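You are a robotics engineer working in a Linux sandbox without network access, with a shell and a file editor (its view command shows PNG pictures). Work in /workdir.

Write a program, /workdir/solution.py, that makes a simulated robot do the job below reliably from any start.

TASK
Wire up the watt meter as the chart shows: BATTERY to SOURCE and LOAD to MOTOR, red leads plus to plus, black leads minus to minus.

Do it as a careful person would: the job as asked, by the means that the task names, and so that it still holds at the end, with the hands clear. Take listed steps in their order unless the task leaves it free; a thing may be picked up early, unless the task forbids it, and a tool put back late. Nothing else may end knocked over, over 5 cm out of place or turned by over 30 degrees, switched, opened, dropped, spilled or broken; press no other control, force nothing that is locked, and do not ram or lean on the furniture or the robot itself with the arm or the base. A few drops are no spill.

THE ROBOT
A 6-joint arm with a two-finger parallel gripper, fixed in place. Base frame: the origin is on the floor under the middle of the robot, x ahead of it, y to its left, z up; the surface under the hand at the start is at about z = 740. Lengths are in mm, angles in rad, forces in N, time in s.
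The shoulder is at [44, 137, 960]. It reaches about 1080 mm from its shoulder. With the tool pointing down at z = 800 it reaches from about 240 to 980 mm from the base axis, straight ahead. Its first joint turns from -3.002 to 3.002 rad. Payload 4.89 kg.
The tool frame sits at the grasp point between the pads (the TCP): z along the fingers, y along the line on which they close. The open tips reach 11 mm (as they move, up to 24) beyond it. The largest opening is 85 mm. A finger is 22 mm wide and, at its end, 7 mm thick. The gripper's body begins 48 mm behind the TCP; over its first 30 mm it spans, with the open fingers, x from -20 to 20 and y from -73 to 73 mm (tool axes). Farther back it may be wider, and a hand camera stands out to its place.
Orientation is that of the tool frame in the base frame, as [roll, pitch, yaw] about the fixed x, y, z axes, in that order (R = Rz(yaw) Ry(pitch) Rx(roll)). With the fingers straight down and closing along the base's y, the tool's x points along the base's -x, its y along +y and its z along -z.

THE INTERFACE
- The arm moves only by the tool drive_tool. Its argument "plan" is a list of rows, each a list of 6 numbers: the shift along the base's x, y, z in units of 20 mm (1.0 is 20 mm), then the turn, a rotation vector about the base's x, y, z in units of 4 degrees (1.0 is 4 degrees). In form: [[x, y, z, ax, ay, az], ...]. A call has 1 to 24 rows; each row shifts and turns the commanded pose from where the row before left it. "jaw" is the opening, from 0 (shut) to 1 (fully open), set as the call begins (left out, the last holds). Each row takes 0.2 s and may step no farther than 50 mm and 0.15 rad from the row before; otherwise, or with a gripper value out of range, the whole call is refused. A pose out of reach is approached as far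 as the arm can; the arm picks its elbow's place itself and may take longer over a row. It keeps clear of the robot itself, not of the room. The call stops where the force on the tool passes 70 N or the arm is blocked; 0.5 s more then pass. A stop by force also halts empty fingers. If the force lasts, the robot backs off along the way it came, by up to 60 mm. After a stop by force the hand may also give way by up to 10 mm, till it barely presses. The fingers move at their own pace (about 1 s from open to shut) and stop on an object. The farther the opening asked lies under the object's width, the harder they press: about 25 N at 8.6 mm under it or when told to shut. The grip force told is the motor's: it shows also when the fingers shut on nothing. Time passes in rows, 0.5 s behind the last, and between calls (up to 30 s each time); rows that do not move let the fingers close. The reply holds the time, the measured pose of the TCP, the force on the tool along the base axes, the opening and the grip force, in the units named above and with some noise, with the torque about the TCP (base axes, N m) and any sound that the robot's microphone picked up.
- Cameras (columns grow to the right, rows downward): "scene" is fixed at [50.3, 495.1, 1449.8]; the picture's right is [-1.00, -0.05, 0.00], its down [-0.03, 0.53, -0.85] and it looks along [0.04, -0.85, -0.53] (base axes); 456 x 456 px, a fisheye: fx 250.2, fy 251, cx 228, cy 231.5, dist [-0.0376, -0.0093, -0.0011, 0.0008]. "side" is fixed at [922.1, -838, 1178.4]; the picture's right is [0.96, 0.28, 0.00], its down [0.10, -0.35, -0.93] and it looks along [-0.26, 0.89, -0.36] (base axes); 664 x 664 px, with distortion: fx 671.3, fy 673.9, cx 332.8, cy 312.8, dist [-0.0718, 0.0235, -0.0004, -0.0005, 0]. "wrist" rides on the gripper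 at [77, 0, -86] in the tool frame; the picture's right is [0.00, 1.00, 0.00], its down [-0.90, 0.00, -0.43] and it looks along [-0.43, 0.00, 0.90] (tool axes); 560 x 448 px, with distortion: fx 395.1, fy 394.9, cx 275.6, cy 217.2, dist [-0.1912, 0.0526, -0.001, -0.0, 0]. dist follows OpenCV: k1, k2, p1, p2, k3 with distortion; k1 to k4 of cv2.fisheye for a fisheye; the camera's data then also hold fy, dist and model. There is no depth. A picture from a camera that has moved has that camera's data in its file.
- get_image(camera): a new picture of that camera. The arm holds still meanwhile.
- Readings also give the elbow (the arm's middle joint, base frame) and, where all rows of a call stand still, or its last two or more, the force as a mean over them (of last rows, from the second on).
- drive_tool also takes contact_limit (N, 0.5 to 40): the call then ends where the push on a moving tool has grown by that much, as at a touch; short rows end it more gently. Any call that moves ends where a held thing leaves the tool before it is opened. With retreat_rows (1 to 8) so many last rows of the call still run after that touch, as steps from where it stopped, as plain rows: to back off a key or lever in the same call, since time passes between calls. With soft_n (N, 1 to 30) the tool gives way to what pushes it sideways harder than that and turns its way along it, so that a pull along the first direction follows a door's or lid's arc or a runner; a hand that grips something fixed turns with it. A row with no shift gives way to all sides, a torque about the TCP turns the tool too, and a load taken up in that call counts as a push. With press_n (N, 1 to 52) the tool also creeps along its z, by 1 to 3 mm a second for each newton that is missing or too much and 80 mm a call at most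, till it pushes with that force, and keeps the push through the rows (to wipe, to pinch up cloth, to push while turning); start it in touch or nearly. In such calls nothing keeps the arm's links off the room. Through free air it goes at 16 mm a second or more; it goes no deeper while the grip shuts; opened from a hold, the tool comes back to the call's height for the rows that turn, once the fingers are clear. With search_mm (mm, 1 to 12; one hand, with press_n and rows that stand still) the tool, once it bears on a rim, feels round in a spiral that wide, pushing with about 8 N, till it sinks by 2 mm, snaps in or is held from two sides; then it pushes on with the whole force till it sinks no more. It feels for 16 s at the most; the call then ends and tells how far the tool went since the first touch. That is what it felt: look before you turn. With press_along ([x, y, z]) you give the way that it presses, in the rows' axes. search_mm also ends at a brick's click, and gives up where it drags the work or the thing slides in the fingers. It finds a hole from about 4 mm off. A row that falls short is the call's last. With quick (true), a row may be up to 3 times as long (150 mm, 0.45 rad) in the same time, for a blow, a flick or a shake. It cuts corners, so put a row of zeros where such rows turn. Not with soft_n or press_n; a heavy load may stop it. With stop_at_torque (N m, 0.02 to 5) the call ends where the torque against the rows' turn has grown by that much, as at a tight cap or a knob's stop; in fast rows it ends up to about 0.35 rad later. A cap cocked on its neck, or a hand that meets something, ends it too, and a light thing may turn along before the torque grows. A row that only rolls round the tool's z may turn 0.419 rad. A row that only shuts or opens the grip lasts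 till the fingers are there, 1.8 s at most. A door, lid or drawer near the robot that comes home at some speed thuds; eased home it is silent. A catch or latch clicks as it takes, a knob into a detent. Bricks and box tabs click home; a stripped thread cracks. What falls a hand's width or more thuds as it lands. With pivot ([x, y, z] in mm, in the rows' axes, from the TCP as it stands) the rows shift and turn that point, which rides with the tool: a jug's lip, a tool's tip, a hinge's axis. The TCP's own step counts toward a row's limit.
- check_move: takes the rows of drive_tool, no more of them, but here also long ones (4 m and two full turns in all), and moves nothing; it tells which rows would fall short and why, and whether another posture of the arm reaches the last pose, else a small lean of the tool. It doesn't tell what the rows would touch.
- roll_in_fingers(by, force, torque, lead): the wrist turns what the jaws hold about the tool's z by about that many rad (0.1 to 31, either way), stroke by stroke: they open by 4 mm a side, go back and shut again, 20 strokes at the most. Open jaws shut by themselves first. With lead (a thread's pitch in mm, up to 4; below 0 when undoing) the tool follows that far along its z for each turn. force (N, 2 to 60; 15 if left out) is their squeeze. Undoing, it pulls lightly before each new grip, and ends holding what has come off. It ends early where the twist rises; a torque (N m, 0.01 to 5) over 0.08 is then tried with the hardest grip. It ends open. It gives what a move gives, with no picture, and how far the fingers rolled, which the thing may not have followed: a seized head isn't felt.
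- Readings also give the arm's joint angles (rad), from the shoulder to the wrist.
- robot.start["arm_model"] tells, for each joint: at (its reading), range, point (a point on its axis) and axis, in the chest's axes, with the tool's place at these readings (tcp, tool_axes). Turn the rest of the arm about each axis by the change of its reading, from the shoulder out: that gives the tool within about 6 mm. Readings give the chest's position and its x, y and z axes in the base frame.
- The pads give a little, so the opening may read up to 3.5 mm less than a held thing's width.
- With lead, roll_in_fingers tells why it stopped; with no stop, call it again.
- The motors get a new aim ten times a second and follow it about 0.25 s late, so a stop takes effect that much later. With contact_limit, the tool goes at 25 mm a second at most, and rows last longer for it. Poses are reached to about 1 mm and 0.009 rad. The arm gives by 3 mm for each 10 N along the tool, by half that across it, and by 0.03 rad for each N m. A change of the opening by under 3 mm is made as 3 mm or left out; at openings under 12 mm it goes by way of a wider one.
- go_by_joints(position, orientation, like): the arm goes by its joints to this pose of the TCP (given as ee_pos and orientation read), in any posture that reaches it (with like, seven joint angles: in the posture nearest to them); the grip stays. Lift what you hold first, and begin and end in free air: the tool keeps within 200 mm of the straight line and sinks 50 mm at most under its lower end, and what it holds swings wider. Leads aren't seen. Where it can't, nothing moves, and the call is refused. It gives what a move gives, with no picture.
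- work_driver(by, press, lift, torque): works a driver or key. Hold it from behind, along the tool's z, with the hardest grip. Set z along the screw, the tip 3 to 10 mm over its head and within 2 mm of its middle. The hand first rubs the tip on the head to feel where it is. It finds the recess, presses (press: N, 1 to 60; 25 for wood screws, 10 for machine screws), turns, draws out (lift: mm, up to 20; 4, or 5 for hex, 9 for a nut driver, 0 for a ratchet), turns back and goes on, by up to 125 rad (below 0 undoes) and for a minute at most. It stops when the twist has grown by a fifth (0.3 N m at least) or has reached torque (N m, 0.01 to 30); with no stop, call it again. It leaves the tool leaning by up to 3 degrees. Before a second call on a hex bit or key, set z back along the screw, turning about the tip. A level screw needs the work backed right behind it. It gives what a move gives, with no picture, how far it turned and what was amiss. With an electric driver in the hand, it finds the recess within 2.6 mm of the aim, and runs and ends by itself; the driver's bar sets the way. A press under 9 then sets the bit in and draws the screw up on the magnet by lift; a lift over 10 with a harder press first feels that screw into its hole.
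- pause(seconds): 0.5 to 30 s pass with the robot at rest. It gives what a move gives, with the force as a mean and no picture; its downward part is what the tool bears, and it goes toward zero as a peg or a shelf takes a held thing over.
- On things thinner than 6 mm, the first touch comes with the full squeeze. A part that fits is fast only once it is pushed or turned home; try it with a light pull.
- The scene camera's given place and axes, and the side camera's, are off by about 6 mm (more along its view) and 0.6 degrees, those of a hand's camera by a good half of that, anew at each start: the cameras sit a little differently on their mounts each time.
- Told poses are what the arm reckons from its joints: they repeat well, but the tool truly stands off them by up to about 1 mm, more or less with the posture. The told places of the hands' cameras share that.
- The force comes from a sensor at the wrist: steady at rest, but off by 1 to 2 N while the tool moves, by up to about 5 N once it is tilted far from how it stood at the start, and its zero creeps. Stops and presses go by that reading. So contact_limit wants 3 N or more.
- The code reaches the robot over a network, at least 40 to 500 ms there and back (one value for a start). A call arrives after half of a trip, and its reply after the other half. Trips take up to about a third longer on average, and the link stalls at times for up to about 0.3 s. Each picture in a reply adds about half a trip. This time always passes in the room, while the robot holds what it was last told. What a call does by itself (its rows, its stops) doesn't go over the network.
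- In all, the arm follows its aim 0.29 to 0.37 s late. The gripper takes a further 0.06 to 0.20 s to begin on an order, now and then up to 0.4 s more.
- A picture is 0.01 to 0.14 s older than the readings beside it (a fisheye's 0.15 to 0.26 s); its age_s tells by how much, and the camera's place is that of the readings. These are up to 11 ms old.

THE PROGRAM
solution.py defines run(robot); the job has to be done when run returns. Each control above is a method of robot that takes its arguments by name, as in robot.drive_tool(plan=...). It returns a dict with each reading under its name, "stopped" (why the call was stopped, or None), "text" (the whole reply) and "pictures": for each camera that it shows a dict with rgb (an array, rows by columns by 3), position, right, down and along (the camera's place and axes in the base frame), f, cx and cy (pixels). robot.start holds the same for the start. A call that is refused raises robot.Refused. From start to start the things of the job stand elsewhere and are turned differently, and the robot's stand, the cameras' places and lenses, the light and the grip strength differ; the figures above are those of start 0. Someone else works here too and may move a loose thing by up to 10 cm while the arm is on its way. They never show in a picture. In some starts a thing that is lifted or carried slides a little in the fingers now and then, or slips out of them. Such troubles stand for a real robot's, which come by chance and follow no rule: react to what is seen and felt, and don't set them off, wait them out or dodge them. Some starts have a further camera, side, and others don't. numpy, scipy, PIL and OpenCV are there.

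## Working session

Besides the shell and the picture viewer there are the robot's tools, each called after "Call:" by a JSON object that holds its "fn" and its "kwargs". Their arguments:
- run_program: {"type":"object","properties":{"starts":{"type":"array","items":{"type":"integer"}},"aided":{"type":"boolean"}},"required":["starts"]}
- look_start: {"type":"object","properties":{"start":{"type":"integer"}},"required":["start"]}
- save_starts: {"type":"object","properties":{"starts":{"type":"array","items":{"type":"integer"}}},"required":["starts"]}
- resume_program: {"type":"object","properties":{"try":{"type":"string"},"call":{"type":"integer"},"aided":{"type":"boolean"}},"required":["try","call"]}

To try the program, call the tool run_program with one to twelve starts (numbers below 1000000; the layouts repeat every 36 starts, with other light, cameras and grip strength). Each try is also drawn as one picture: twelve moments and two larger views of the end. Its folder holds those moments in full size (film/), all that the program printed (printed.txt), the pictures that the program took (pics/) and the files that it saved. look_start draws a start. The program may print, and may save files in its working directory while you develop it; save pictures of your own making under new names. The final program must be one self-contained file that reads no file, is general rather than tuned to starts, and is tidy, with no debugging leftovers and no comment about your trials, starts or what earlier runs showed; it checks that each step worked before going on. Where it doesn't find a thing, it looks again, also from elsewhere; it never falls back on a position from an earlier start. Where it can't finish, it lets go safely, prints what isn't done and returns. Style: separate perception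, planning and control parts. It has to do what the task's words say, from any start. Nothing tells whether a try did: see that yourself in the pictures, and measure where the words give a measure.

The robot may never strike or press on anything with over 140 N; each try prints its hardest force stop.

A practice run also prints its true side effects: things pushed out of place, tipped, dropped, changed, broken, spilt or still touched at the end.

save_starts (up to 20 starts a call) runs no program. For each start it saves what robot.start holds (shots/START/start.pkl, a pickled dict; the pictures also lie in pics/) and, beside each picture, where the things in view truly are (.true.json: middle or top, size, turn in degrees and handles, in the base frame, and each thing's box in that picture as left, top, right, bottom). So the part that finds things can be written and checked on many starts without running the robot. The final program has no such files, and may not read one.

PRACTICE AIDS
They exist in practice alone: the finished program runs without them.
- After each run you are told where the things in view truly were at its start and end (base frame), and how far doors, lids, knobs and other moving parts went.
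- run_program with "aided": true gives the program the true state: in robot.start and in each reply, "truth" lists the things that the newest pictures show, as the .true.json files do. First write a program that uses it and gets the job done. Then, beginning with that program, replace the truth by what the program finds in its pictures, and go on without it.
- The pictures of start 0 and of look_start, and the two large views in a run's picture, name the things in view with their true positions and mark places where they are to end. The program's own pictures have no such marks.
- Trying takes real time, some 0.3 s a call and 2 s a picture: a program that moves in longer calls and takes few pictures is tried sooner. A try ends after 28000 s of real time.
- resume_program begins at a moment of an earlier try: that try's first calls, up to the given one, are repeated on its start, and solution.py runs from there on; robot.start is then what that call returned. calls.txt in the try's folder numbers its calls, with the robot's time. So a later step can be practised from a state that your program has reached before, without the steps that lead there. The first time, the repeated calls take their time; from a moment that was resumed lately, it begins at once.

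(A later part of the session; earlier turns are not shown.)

Call:
{"fn": "run_program", "kwargs": {"starts": [2016,2017,2018,2019,2020,2021,2022,2023,2024,2025,2026,2027]}}

```text
start 2016: the program ran to its end; ended at 609 s after 313 calls; force stops 0; side effects: none; picture: runs/028_start2016/film.png
truly, at the start (base frame, mm): red test lead middle [606.0, 17.0, 743.0]; red banana plug middle [635.0, 99.0, 746.0], turned -40.0 degrees; red banana plug middle [681.0, 56.0, 746.0], turned -43.0 degrees; black test lead middle [652.0, -122.0, 749.0]; black banana plug middle [713.0, -74.0, 747.0], turned 144.0 degrees; black banana plug middle [721.0, -98.0, 747.0], turned 92.0 degrees; red test lead middle [733.0, -172.0, 743.0]; red banana plug middle [801.0, -119.0, 746.0], turned -74.0 degrees; red banana plug middle [818.0, -179.0, 746.0], turned -74.0 degrees; black test lead middle [872.0, -286.0, 743.0]; black banana plug middle [890.0, -202.0, 746.0], turned -33.0 degrees; black banana plug middle [942.0, -235.0, 746.0], turned -33.0 degrees
truly, at the end (base frame, mm): red test lead middle [688.0, 4.0, 767.0]; red banana plug middle [692.0, 103.0, 778.0], turned -45.0 degrees; red banana plug middle [785.0, 10.0, 778.0], turned -45.0 degrees; black test lead middle [716.0, -23.0, 782.0]; black banana plug middle [718.0, 76.0, 778.0], turned 135.0 degrees; black banana plug middle [812.0, -17.0, 778.0], turned -45.0 degrees; red test lead middle [842.0, -150.0, 769.0]; red banana plug middle [846.0, -51.0, 778.0], turned -45.0 degrees; red banana plug middle [939.0, -144.0, 778.0], turned -45.0 degrees; black test lead middle [866.0, -175.0, 767.0]; black banana plug middle [873.0, -78.0, 778.0], turned -45.0 degrees; black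 banana plug middle [966.0, -171.0, 778.0], turned -45.0 degrees; large motor bell middle [453.0, 141.0, 756.0], turned -45.0 degrees; copper stator middle [541.0, 223.0, 751.0], turned -45.0 degrees; wiring chart middle [957.0, 95.0, 873.0], turned -45.0 degrees; brass nut middle [368.0, 184.0, 747.0], turned -45.0 degrees
SOURCE +: done
BATTERY +: done
LOAD -: done
MOTOR -: done
MOTOR +: done
LOAD +: done
dragging a black plug clear: done
dragging a black plug clear: done
BATTERY -: done
SOURCE -: done
All four leads are plugged in as the chart shows.

start 2017: the program ran to its end; ended at 498 s after 288 calls; force stops 0; side effects: none; picture: runs/028_start2017/film.png
truly, at the start (base frame, mm): red test lead middle [564.0, -12.0, 743.0]; red banana plug middle [634.0, 38.0, 746.0], turned -76.0 degrees; red banana plug middle [649.0, -22.0, 746.0], turned -76.0 degrees; black test lead middle [652.0, -107.0, 743.0]; black banana plug middle [704.0, -38.0, 746.0], turned -58.0 degrees; black banana plug middle [737.0, -91.0, 746.0], turned -58.0 degrees; red test lead middle [711.0, -225.0, 743.0]; red banana plug middle [760.0, -154.0, 746.0], turned -56.0 degrees; red banana plug middle [794.0, -206.0, 746.0], turned -56.0 degrees; black test lead middle [836.0, -321.0, 743.0]; black banana plug middle [868.0, -242.0, 746.0], turned -43.0 degrees; black banana plug middle [914.0, -284.0, 746.0], turned -43.0 degrees
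truly, at the end (base frame, mm): red test lead middle [652.0, -32.0, 768.0]; red banana plug middle [656.0, 68.0, 778.0], turned -45.0 degrees; red banana plug middle [749.0, -25.0, 778.0], turned -45.0 degrees; black test lead middle [676.0, -56.0, 766.0]; black banana plug middle [683.0, 41.0, 778.0], turned -45.0 degrees; black banana plug middle [776.0, -52.0, 778.0], turned -45.0 degrees; red test lead middle [807.0, -186.0, 767.0]; red banana plug middle [810.0, -86.0, 778.0], turned -45.0 degrees; red banana plug middle [904.0, -180.0, 778.0], turned -45.0 degrees; black test lead middle [830.0, -211.0, 768.0]; black banana plug middle [837.0, -113.0, 778.0], turned -45.0 degrees; black banana plug middle [931.0, -206.0, 778.0], turned -45.0 degrees; wiring chart middle [922.0, 59.0, 873.0], turned -45.0 degrees; wing rib middle [881.0, -404.0, 758.0], turned -45.0 degrees; wing rib middle [909.0, -424.0, 758.0], turned -45.0 degrees; rib holder middle [909.0, -449.0, 746.0], turned -45.0 degrees
MOTOR +: done
LOAD +: done
LOAD -: done
MOTOR -: done
BATTERY -: done
SOURCE -: done
dragging a red plug clear: done
SOURCE +: done
BATTERY +: done
All four leads are plugged in as the chart shows.

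start 2018: the program ran to its end; ended at 501 s after 275 calls; force stops 0; side effects: none; picture: runs/028_start2018/film.png
truly, at the start (base frame, mm): red test lead middle [626.0, -24.0, 743.0]; red banana plug middle [640.0, 61.0, 746.0], turned -30.0 degrees; red banana plug middle [693.0, 29.0, 746.0], turned -30.0 degrees; black test lead middle [739.0, -157.0, 743.0]; black banana plug middle [763.0, -74.0, 746.0], turned -37.0 degrees; black banana plug middle [813.0, -111.0, 746.0], turned -37.0 degrees; red test lead middle [776.0, -243.0, 743.0]; red banana plug middle [816.0, -166.0, 746.0], turned -49.0 degrees; red banana plug middle [856.0, -213.0, 746.0], turned -49.0 degrees; black test lead middle [897.0, -318.0, 743.0]; black banana plug middle [922.0, -236.0, 746.0], turned -38.0 degrees; black banana plug middle [971.0, -274.0, 746.0], turned -38.0 degrees; copper stator middle [576.0, 187.0, 751.0], turned -45.0 degrees; large motor bell middle [488.0, 106.0, 756.0], turned -45.0 degrees; brass nut middle [403.0, 148.0, 747.0], turned -45.0 degrees; leaflet middle [621.0, 423.0, 873.0], turned -45.0 degrees
truly, at the end (base frame, mm): red test lead middle [723.0, -32.0, 768.0]; red banana plug middle [727.0, 68.0, 778.0], turned -45.0 degrees; red banana plug middle [820.0, -25.0, 778.0], turned -45.0 degrees; black test lead middle [747.0, -56.0, 767.0]; black banana plug middle [754.0, 41.0, 778.0], turned -45.0 degrees; black banana plug middle [847.0, -52.0, 778.0], turned -45.0 degrees; red test lead middle [877.0, -186.0, 768.0]; red banana plug middle [881.0, -86.0, 778.0], turned -45.0 degrees; red banana plug middle [974.0, -180.0, 778.0], turned -45.0 degrees; black test lead middle [901.0, -211.0, 767.0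]; black banana plug middle [908.0, -113.0, 778.0], turned -45.0 degrees; black banana plug middle [1001.0, -207.0, 778.0], turned -45.0 degrees; large motor bell middle [488.0, 106.0, 756.0], turned -45.0 degrees; copper stator middle [576.0, 187.0, 751.0], turned -45.0 degrees; wiring chart middle [993.0, 59.0, 873.0], turned -45.0 degrees; brass nut middle [403.0, 148.0, 747.0], turned -45.0 degrees
BATTERY -: done
SOURCE -: done
SOURCE +: done
BATTERY +: done
LOAD -: done
MOTOR -: done
MOTOR +: done
LOAD +: done
All four leads are plugged in as the chart shows.

start 2019: the program ran to its end; ended at 496 s after 284 calls; force stops 0; side effects: none; picture: runs/028_start2019/film.png
truly, at the start (base frame, mm): red test lead middle [557.0, -14.0, 743.0]; red banana plug middle [594.0, 64.0, 746.0], turned -46.0 degrees; red banana plug middle [636.0, 19.0, 746.0], turned -46.0 degrees; black test lead middle [650.0, -145.0, 743.0]; black banana plug middle [694.0, -71.0, 746.0], turned -52.0 degrees; black banana plug middle [732.0, -119.0, 746.0], turned -52.0 degrees; red test lead middle [769.0, -165.0, 743.0]; red banana plug middle [795.0, -83.0, 746.0], turned -39.0 degrees; red banana plug middle [843.0, -122.0, 746.0], turned -39.0 degrees; black test lead middle [811.0, -326.0, 743.0]; black banana plug middle [802.0, -240.0, 746.0], turned -15.0 degrees; black banana plug middle [862.0, -256.0, 746.0], turned -15.0 degrees
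truly, at the end (base frame, mm): red test lead middle [688.0, 4.0, 766.0]; red banana plug middle [692.0, 103.0, 778.0], turned -45.0 degrees; red banana plug middle [785.0, 10.0, 778.0], turned -45.0 degrees; black test lead middle [711.0, -21.0, 767.0]; black banana plug middle [718.0, 76.0, 778.0], turned -45.0 degrees; black banana plug middle [812.0, -17.0, 778.0], turned -45.0 degrees; red test lead middle [842.0, -150.0, 766.0]; red banana plug middle [846.0, -51.0, 778.0], turned -45.0 degrees; red banana plug middle [939.0, -144.0, 778.0], turned -45.0 degrees; black test lead middle [866.0, -176.0, 767.0]; black banana plug middle [873.0, -78.0, 778.0], turned -45.0 degrees; black banana plug middle [966.0, -171.0, 778.0], turned -45.0 degrees; large motor bell middle [453.0, 141.0, 756.0], turned -45.0 degrees; copper stator middle [541.0, 223.0, 751.0], turned -45.0 degrees; wiring chart middle [957.0, 95.0, 873.0], turned -45.0 degrees; brass nut middle [368.0, 184.0, 747.0], turned -45.0 degrees
MOTOR +: done
LOAD +: done
SOURCE +: done
BATTERY +: done
BATTERY -: done
SOURCE -: done
LOAD -: done
MOTOR -: done
All four leads are plugged in as the chart shows.

start 2020: the program ran to its end; ended at 513 s after 274 calls; force stops 0; side effects: none; picture: runs/028_start2020/film.png
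truly, at the start (base frame, mm): red test lead middle [575.0, -39.0, 743.0]; red banana plug middle [637.0, 21.0, 746.0], turned -67.0 degrees; red banana plug middle [661.0, -36.0, 746.0], turned -67.0 degrees; black test lead middle [682.0, -208.0, 743.0]; black banana plug middle [704.0, -124.0, 746.0], turned -35.0 degrees; black banana plug middle [754.0, -160.0, 746.0], turned -35.0 degrees; red test lead middle [803.0, -273.0, 743.0]; red banana plug middle [796.0, -187.0, 746.0], turned -17.0 degrees; red banana plug middle [855.0, -205.0, 746.0], turned -17.0 degrees; black test lead middle [867.0, -340.0, 743.0]; black banana plug middle [908.0, -264.0, 746.0], turned -49.0 degrees; black banana plug middle [948.0, -311.0, 746.0], turned -49.0 degrees; leaflet middle [586.0, 388.0, 873.0], turned -45.0 degrees; copper stator middle [541.0, 152.0, 751.0], turned -45.0 degrees; large motor bell middle [453.0, 71.0, 756.0], turned -45.0 degrees; brass nut middle [368.0, 113.0, 747.0], turned -45.0 degrees
truly, at the end (base frame, mm): red test lead middle [688.0, -67.0, 767.0]; red banana plug middle [692.0, 33.0, 778.0], turned -45.0 degrees; red banana plug middle [785.0, -61.0, 778.0], turned -45.0 degrees; black test lead middle [712.0, -92.0, 768.0]; black banana plug middle [718.0, 6.0, 778.0], turned -45.0 degrees; black banana plug middle [812.0, -88.0, 778.0], turned -45.0 degrees; red test lead middle [843.0, -216.0, 758.0]; red banana plug middle [846.0, -122.0, 778.0], turned -45.0 degrees; red banana plug middle [939.0, -215.0, 778.0], turned -45.0 degrees; black test lead middle [867.0, -248.0, 769.0]; black banana plug middle [873.0, -149.0, 778.0], turned -44.0 degrees; black banana plug middle [966.0, -242.0, 778.0], turned -45.0 degrees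; large motor bell middle [453.0, 71.0, 756.0], turned -45.0 degrees; copper stator middle [541.0, 152.0, 751.0], turned -45.0 degrees; wiring chart middle [957.0, 24.0, 873.0], turned -45.0 degrees; brass nut middle [368.0, 113.0, 747.0], turned -45.0 degrees
LOAD -: done
MOTOR -: done
SOURCE +: done
BATTERY +: done
BATTERY -: done
SOURCE -: done
MOTOR +: done
LOAD +: done
All four leads are plugged in as the chart shows.

start 2021: the program ran to its end; ended at 488 s after 295 calls; force stops 0; side effects: none; picture: runs/028_start2021/film.png
truly, at the start (base frame, mm): red test lead middle [621.0, -86.0, 743.0]; red banana plug middle [650.0, -5.0, 746.0], turned -41.0 degrees; red banana plug middle [696.0, -45.0, 746.0], turned -41.0 degrees; black test lead middle [709.0, -159.0, 743.0]; black banana plug middle [760.0, -90.0, 746.0], turned -58.0 degrees; black banana plug middle [793.0, -142.0, 746.0], turned -58.0 degrees; red test lead middle [772.0, -294.0, 743.0]; red banana plug middle [801.0, -213.0, 746.0], turned -41.0 degrees; red banana plug middle [848.0, -254.0, 746.0], turned -41.0 degrees; black test lead middle [875.0, -379.0, 743.0]; black banana plug middle [883.0, -293.0, 746.0], turned -26.0 degrees; black banana plug middle [939.0, -321.0, 746.0], turned -26.0 degrees; large motor bell middle [488.0, 35.0, 756.0], turned -45.0 degrees; copper stator middle [576.0, 117.0, 751.0], turned -45.0 degrees; brass nut middle [403.0, 78.0, 747.0], turned -45.0 degrees; leaflet middle [621.0, 353.0, 873.0], turned -45.0 degrees
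truly, at the end (base frame, mm): red test lead middle [723.0, -102.0, 769.0]; red banana plug middle [727.0, -3.0, 778.0], turned -45.0 degrees; red banana plug middle [820.0, -96.0, 778.0], turned -45.0 degrees; black test lead middle [747.0, -127.0, 767.0]; black banana plug middle [754.0, -30.0, 778.0], turned -45.0 degrees; black banana plug middle [847.0, -123.0, 778.0], turned -45.0 degrees; red test lead middle [877.0, -256.0, 767.0]; red banana plug middle [881.0, -157.0, 778.0], turned -45.0 degrees; red banana plug middle [974.0, -250.0, 778.0], turned -45.0 degrees; black test lead middle [901.0, -282.0, 769.0]; black banana plug middle [908.0, -184.0, 778.0], turned -45.0 degrees; black banana plug middle [1001.0, -277.0, 778.0], turned -45.0 degrees; large motor bell middle [488.0, 35.0, 756.0], turned -45.0 degrees; copper stator middle [576.0, 117.0, 751.0], turned -45.0 degrees; wiring chart middle [993.0, -12.0, 873.0], turned -45.0 degrees; brass nut middle [403.0, 78.0, 747.0], turned -45.0 degrees
BATTERY -: done
SOURCE -: done
SOURCE +: done
BATTERY +: done
MOTOR +: done
LOAD +: done
dragging a black plug clear: done
LOAD -: done
MOTOR -: done
All four leads are plugged in as the chart shows.

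start 2022: the program ran to its end; ended at 612 s after 290 calls; force stops 0; side effects: none; picture: runs/028_start2022/film.png
truly, at the start (base frame, mm): red test lead middle [606.0, -20.0, 743.0]; red banana plug middle [635.0, 61.0, 746.0], turned -41.0 degrees; red banana plug middle [682.0, 21.0, 746.0], turned -41.0 degrees; black test lead middle [683.0, -80.0, 743.0]; black banana plug middle [734.0, -11.0, 746.0], turned -57.0 degrees; black banana plug middle [768.0, -63.0, 746.0], turned -57.0 degrees; red test lead middle [837.0, -178.0, 743.0]; red banana plug middle [820.0, -93.0, 746.0], turned -9.0 degrees; red banana plug middle [881.0, -105.0, 746.0], turned -11.0 degrees; black test lead middle [872.0, -216.0, 744.0]; black banana plug middle [928.0, -150.0, 746.0], turned -61.0 degrees; black banana plug middle [957.0, -204.0, 746.0], turned -61.0 degrees; large motor bell middle [488.0, 177.0, 756.0], turned -45.0 degrees; copper stator middle [576.0, 258.0, 751.0], turned -45.0 degrees; brass nut middle [403.0, 219.0, 747.0], turned -45.0 degrees; leaflet middle [621.0, 494.0, 873.0], turned -45.0 degrees
truly, at the end (base frame, mm): red test lead middle [723.0, 39.0, 768.0]; red banana plug middle [727.0, 139.0, 778.0], turned -45.0 degrees; red banana plug middle [820.0, 45.0, 778.0], turned -45.0 degrees; black test lead middle [747.0, 14.0, 767.0]; black banana plug middle [754.0, 112.0, 778.0], turned -45.0 degrees; black banana plug middle [847.0, 18.0, 778.0], turned -45.0 degrees; red test lead middle [877.0, -115.0, 769.0]; red banana plug middle [881.0, -16.0, 778.0], turned -45.0 degrees; red banana plug middle [974.0, -109.0, 778.0], turned -45.0 degrees; black test lead middle [901.0, -140.0, 767.0]; black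 banana plug middle [908.0, -43.0, 778.0], turned -45.0 degrees; black banana plug middle [1001.0, -136.0, 778.0], turned -45.0 degrees; large motor bell middle [488.0, 177.0, 756.0], turned -45.0 degrees; copper stator middle [576.0, 258.0, 751.0], turned -45.0 degrees; wiring chart middle [993.0, 130.0, 873.0], turned -45.0 degrees; brass nut middle [403.0, 219.0, 747.0], turned -45.0 degrees
LOAD -: done
MOTOR -: done
BATTERY -: done
SOURCE -: done
SOURCE +: done
BATTERY +: done
dragging a red plug clear: done
MOTOR +: done
LOAD +: done
All four leads are plugged in as the chart shows.

start 2023: the program ran to its end; ended at 509 s after 292 calls; force stops 0; side effects: none; picture: runs/028_start2023/film.png
truly, at the start (base frame, mm): red test lead middle [554.0, -72.0, 743.0]; red banana plug middle [606.0, -4.0, 746.0], turned -58.0 degrees; red banana plug middle [638.0, -56.0, 746.0], turned -58.0 degrees; black test lead middle [656.0, -191.0, 743.0]; black banana plug middle [686.0, -110.0, 746.0], turned -41.0 degrees; black banana plug middle [732.0, -151.0, 746.0], turned -41.0 degrees; red test lead middle [773.0, -265.0, 743.0]; red banana plug middle [810.0, -187.0, 746.0], turned -47.0 degrees; red banana plug middle [852.0, -233.0, 746.0], turned -47.0 degrees; black test lead middle [796.0, -338.0, 743.0]; black banana plug middle [862.0, -282.0, 746.0], turned -71.0 degrees; black banana plug middle [882.0, -341.0, 746.0], turned -71.0 degrees; large motor bell middle [453.0, 71.0, 756.0], turned -45.0 degrees; copper stator middle [541.0, 152.0, 751.0], turned -45.0 degrees; brass nut middle [368.0, 113.0, 747.0], turned -45.0 degrees; leaflet middle [586.0, 388.0, 873.0], turned -45.0 degrees
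truly, at the end (base frame, mm): red test lead middle [688.0, -67.0, 768.0]; red banana plug middle [691.0, 32.0, 778.0], turned -45.0 degrees; red banana plug middle [785.0, -61.0, 778.0], turned -45.0 degrees; black test lead middle [712.0, -92.0, 767.0]; black banana plug middle [718.0, 6.0, 778.0], turned -45.0 degrees; black banana plug middle [812.0, -88.0, 778.0], turned -45.0 degrees; red test lead middle [842.0, -221.0, 767.0]; red banana plug middle [846.0, -122.0, 778.0], turned -45.0 degrees; red banana plug middle [939.0, -215.0, 778.0], turned -45.0 degrees; black test lead middle [866.0, -247.0, 769.0]; black banana plug middle [873.0, -149.0, 778.0], turned -45.0 degrees; black banana plug middle [966.0, -242.0, 778.0], turned -45.0 degrees; large motor bell middle [453.0, 71.0, 756.0], turned -45.0 degrees; copper stator middle [541.0, 152.0, 751.0], turned -45.0 degrees; wiring chart middle [957.0, 24.0, 873.0], turned -45.0 degrees; brass nut middle [368.0, 113.0, 747.0], turned -45.0 degrees
BATTERY -: done
SOURCE -: done
SOURCE +: done
BATTERY +: done
LOAD -: done
MOTOR -: done
MOTOR +: done
dragging a red plug clear: done
LOAD +: done
All four leads are plugged in as the chart shows.

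start 2024: the program ran to its end; ended at 570 s after 292 calls; force stops 0; side effects: none; picture: runs/028_start2024/film.png
truly, at the start (base frame, mm): red test lead middle [628.0, -114.0, 744.0]; red banana plug middle [610.0, -30.0, 746.0], turned -9.0 degrees; red banana plug middle [672.0, -39.0, 746.0], turned -10.0 degrees; black test lead middle [647.0, -155.0, 743.0]; black banana plug middle [712.0, -98.0, 746.0], turned -70.0 degrees; black banana plug middle [734.0, -157.0, 746.0], turned -70.0 degrees; red test lead middle [772.0, -285.0, 743.0]; red banana plug middle [795.0, -202.0, 746.0], turned -37.0 degrees; red banana plug middle [845.0, -239.0, 746.0], turned -37.0 degrees; black test lead middle [868.0, -360.0, 743.0]; black banana plug middle [888.0, -276.0, 746.0], turned -34.0 degrees; black banana plug middle [939.0, -310.0, 746.0], turned -34.0 degrees
truly, at the end (base frame, mm): red test lead middle [687.0, -67.0, 768.0]; red banana plug middle [692.0, 32.0, 778.0], turned -45.0 degrees; red banana plug middle [785.0, -61.0, 778.0], turned -45.0 degrees; black test lead middle [716.0, -77.0, 764.0]; black banana plug middle [718.0, 6.0, 778.0], turned -45.0 degrees; black banana plug middle [812.0, -88.0, 778.0], turned -45.0 degrees; red test lead middle [842.0, -221.0, 768.0]; red banana plug middle [846.0, -122.0, 778.0], turned -45.0 degrees; red banana plug middle [939.0, -215.0, 778.0], turned -45.0 degrees; black test lead middle [866.0, -246.0, 767.0]; black banana plug middle [873.0, -149.0, 778.0], turned -45.0 degrees; black banana plug middle [966.0, -242.0, 778.0], turned -45.0 degrees; large motor bell middle [453.0, 71.0, 756.0], turned -45.0 degrees; copper stator middle [541.0, 152.0, 751.0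], turned -45.0 degrees; wiring chart middle [957.0, 24.0, 873.0], turned -45.0 degrees; brass nut middle [368.0, 113.0, 747.0], turned -45.0 degrees
LOAD -: done
MOTOR -: done
SOURCE +: done
BATTERY +: done
BATTERY -: done
SOURCE -: done
dragging a red plug clear: done
MOTOR +: done
LOAD +: done
All four leads are plugged in as the chart shows.

start 2025: the program ran to its end; ended at 467 s after 274 calls; force stops 0; side effects: none; picture: runs/028_start2025/film.png
truly, at the start (base frame, mm): red test lead middle [630.0, -118.0, 743.0]; red banana plug middle [614.0, -34.0, 746.0], turned -11.0 degrees; red banana plug middle [675.0, -45.0, 746.0], turned -11.0 degrees; black test lead middle [652.0, -212.0, 743.0]; black banana plug middle [678.0, -129.0, 746.0], turned -38.0 degrees; black banana plug middle [727.0, -168.0, 746.0], turned -38.0 degrees; red test lead middle [761.0, -258.0, 743.0]; red banana plug middle [784.0, -176.0, 746.0], turned -37.0 degrees; red banana plug middle [834.0, -213.0, 746.0], turned -37.0 degrees; black test lead middle [770.0, -382.0, 743.0]; black banana plug middle [795.0, -299.0, 746.0], turned -37.0 degrees; black banana plug middle [844.0, -337.0, 746.0], turned -37.0 degrees
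truly, at the end (base frame, mm): red test lead middle [688.0, -67.0, 768.0]; red banana plug middle [692.0, 32.0, 778.0], turned -45.0 degrees; red banana plug middle [785.0, -61.0, 778.0], turned -45.0 degrees; black test lead middle [712.0, -92.0, 769.0]; black banana plug middle [718.0, 6.0, 778.0], turned -45.0 degrees; black banana plug middle [812.0, -88.0, 778.0], turned -45.0 degrees; red test lead middle [842.0, -221.0, 767.0]; red banana plug middle [846.0, -122.0, 778.0], turned -45.0 degrees; red banana plug middle [939.0, -215.0, 778.0], turned -45.0 degrees; black test lead middle [866.0, -246.0, 768.0]; black banana plug middle [873.0, -149.0, 778.0], turned -45.0 degrees; black banana plug middle [966.0, -242.0, 778.0], turned -45.0 degrees; large motor bell middle [453.0, 71.0, 756.0], turned -45.0 degrees; copper stator middle [541.0, 152.0, 751.0], turned -45.0 degrees; wiring chart middle [957.0, 24.0, 873.0], turned -45.0 degrees; brass nut middle [368.0, 113.0, 747.0], turned -45.0 degrees
MOTOR +: done
LOAD +: done
SOURCE +: done
BATTERY +: done
LOAD -: done
MOTOR -: done
BATTERY -: done
SOURCE -: done
All four leads are plugged in as the chart shows.

start 2026: the program ran to its end; ended at 489 s after 291 calls; force stops 0; side effects: none; picture: runs/028_start2026/film.png
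truly, at the start (base frame, mm): red test lead middle [575.0, -46.0, 743.0]; red banana plug middle [605.0, 35.0, 746.0], turned -41.0 degrees; red banana plug middle [651.0, -6.0, 746.0], turned -41.0 degrees; black test lead middle [672.0, -111.0, 743.0]; black banana plug middle [745.0, -65.0, 746.0], turned -79.0 degrees; black banana plug middle [757.0, -125.0, 746.0], turned -79.0 degrees; red test lead middle [745.0, -201.0, 743.0]; red banana plug middle [813.0, -148.0, 746.0], turned -73.0 degrees; red banana plug middle [831.0, -208.0, 746.0], turned -73.0 degrees; black test lead middle [820.0, -314.0, 743.0]; black banana plug middle [861.0, -238.0, 746.0], turned -49.0 degrees; black banana plug middle [901.0, -284.0, 746.0], turned -49.0 degrees; large motor bell middle [453.0, 71.0, 756.0], turned -45.0 degrees; copper stator middle [541.0, 152.0, 751.0], turned -45.0 degrees; brass nut middle [368.0, 113.0, 747.0], turned -45.0 degrees
truly, at the end (base frame, mm): red test lead middle [687.0, -67.0, 768.0]; red banana plug middle [692.0, 32.0, 778.0], turned -45.0 degrees; red banana plug middle [785.0, -61.0, 778.0], turned -45.0 degrees; black test lead middle [718.0, -83.0, 759.0]; black banana plug middle [718.0, 6.0, 778.0], turned -45.0 degrees; black banana plug middle [812.0, -88.0, 778.0], turned -45.0 degrees; red test lead middle [842.0, -221.0, 767.0]; red banana plug middle [846.0, -122.0, 778.0], turned -45.0 degrees; red banana plug middle [939.0, -215.0, 778.0], turned -45.0 degrees; black test lead middle [866.0, -246.0, 768.0]; black banana plug middle [873.0, -149.0, 778.0], turned -45.0 degrees; black banana plug middle [966.0, -242.0, 778.0], turned -45.0 degrees; large motor bell middle [453.0, 71.0, 756.0], turned -45.0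 degrees; copper stator middle [541.0, 152.0, 751.0], turned -45.0 degrees; wiring chart middle [957.0, 24.0, 873.0], turned -45.0 degrees; brass nut middle [368.0, 113.0, 747.0], turned -45.0 degrees
SOURCE +: done
BATTERY +: done
MOTOR +: done
LOAD +: done
BATTERY -: done
SOURCE -: done
dragging a black plug clear: done
LOAD -: done
MOTOR -: done
All four leads are plugged in as the chart shows.

start 2027: the program ran to its end; ended at 567 s after 291 calls; force stops 0; side effects: none; picture: runs/028_start2027/film.png
truly, at the start (base frame, mm): red test lead middle [554.0, -25.0, 743.0]; red banana plug middle [611.0, 40.0, 746.0], turned -63.0 degrees; red banana plug middle [639.0, -15.0, 746.0], turned -63.0 degrees; black test lead middle [629.0, -178.0, 743.0]; black banana plug middle [688.0, -115.0, 746.0], turned -64.0 degrees; black banana plug middle [715.0, -171.0, 746.0], turned -64.0 degrees; red test lead middle [739.0, -246.0, 743.0]; red banana plug middle [777.0, -168.0, 746.0], turned -48.0 degrees; red banana plug middle [819.0, -214.0, 746.0], turned -48.0 degrees; black test lead middle [831.0, -323.0, 743.0]; black banana plug middle [882.0, -254.0, 746.0], turned -57.0 degrees; black banana plug middle [915.0, -306.0, 746.0], turned -57.0 degrees
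truly, at the end (base frame, mm): red test lead middle [687.0, -67.0, 769.0]; red banana plug middle [692.0, 33.0, 778.0], turned -45.0 degrees; red banana plug middle [785.0, -61.0, 778.0], turned -45.0 degrees; black test lead middle [712.0, -92.0, 767.0]; black banana plug middle [718.0, 6.0, 778.0], turned -45.0 degrees; black banana plug middle [812.0, -88.0, 778.0], turned -45.0 degrees; red test lead middle [842.0, -221.0, 768.0]; red banana plug middle [846.0, -122.0, 778.0], turned -45.0 degrees; red banana plug middle [939.0, -215.0, 778.0], turned -45.0 degrees; black test lead middle [866.0, -246.0, 767.0]; black banana plug middle [873.0, -149.0, 778.0], turned -45.0 degrees; black banana plug middle [966.0, -242.0, 778.0], turned -45.0 degrees; large motor bell middle [453.0, 71.0, 756.0], turned -45.0 degrees; copper stator middle [541.0, 152.0, 751.0], turned -45.0 degrees; wiring chart middle [957.0, 24.0, 873.0], turned -45.0 degrees; brass nut middle [368.0, 113.0, 747.0], turned -45.0 degrees
BATTERY -: done
SOURCE -: done
SOURCE +: done
BATTERY +: done
LOAD -: done
MOTOR -: done
dragging a red plug clear: done
MOTOR +: done
LOAD +: done
All four leads are plugged in as the chart shows.
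```

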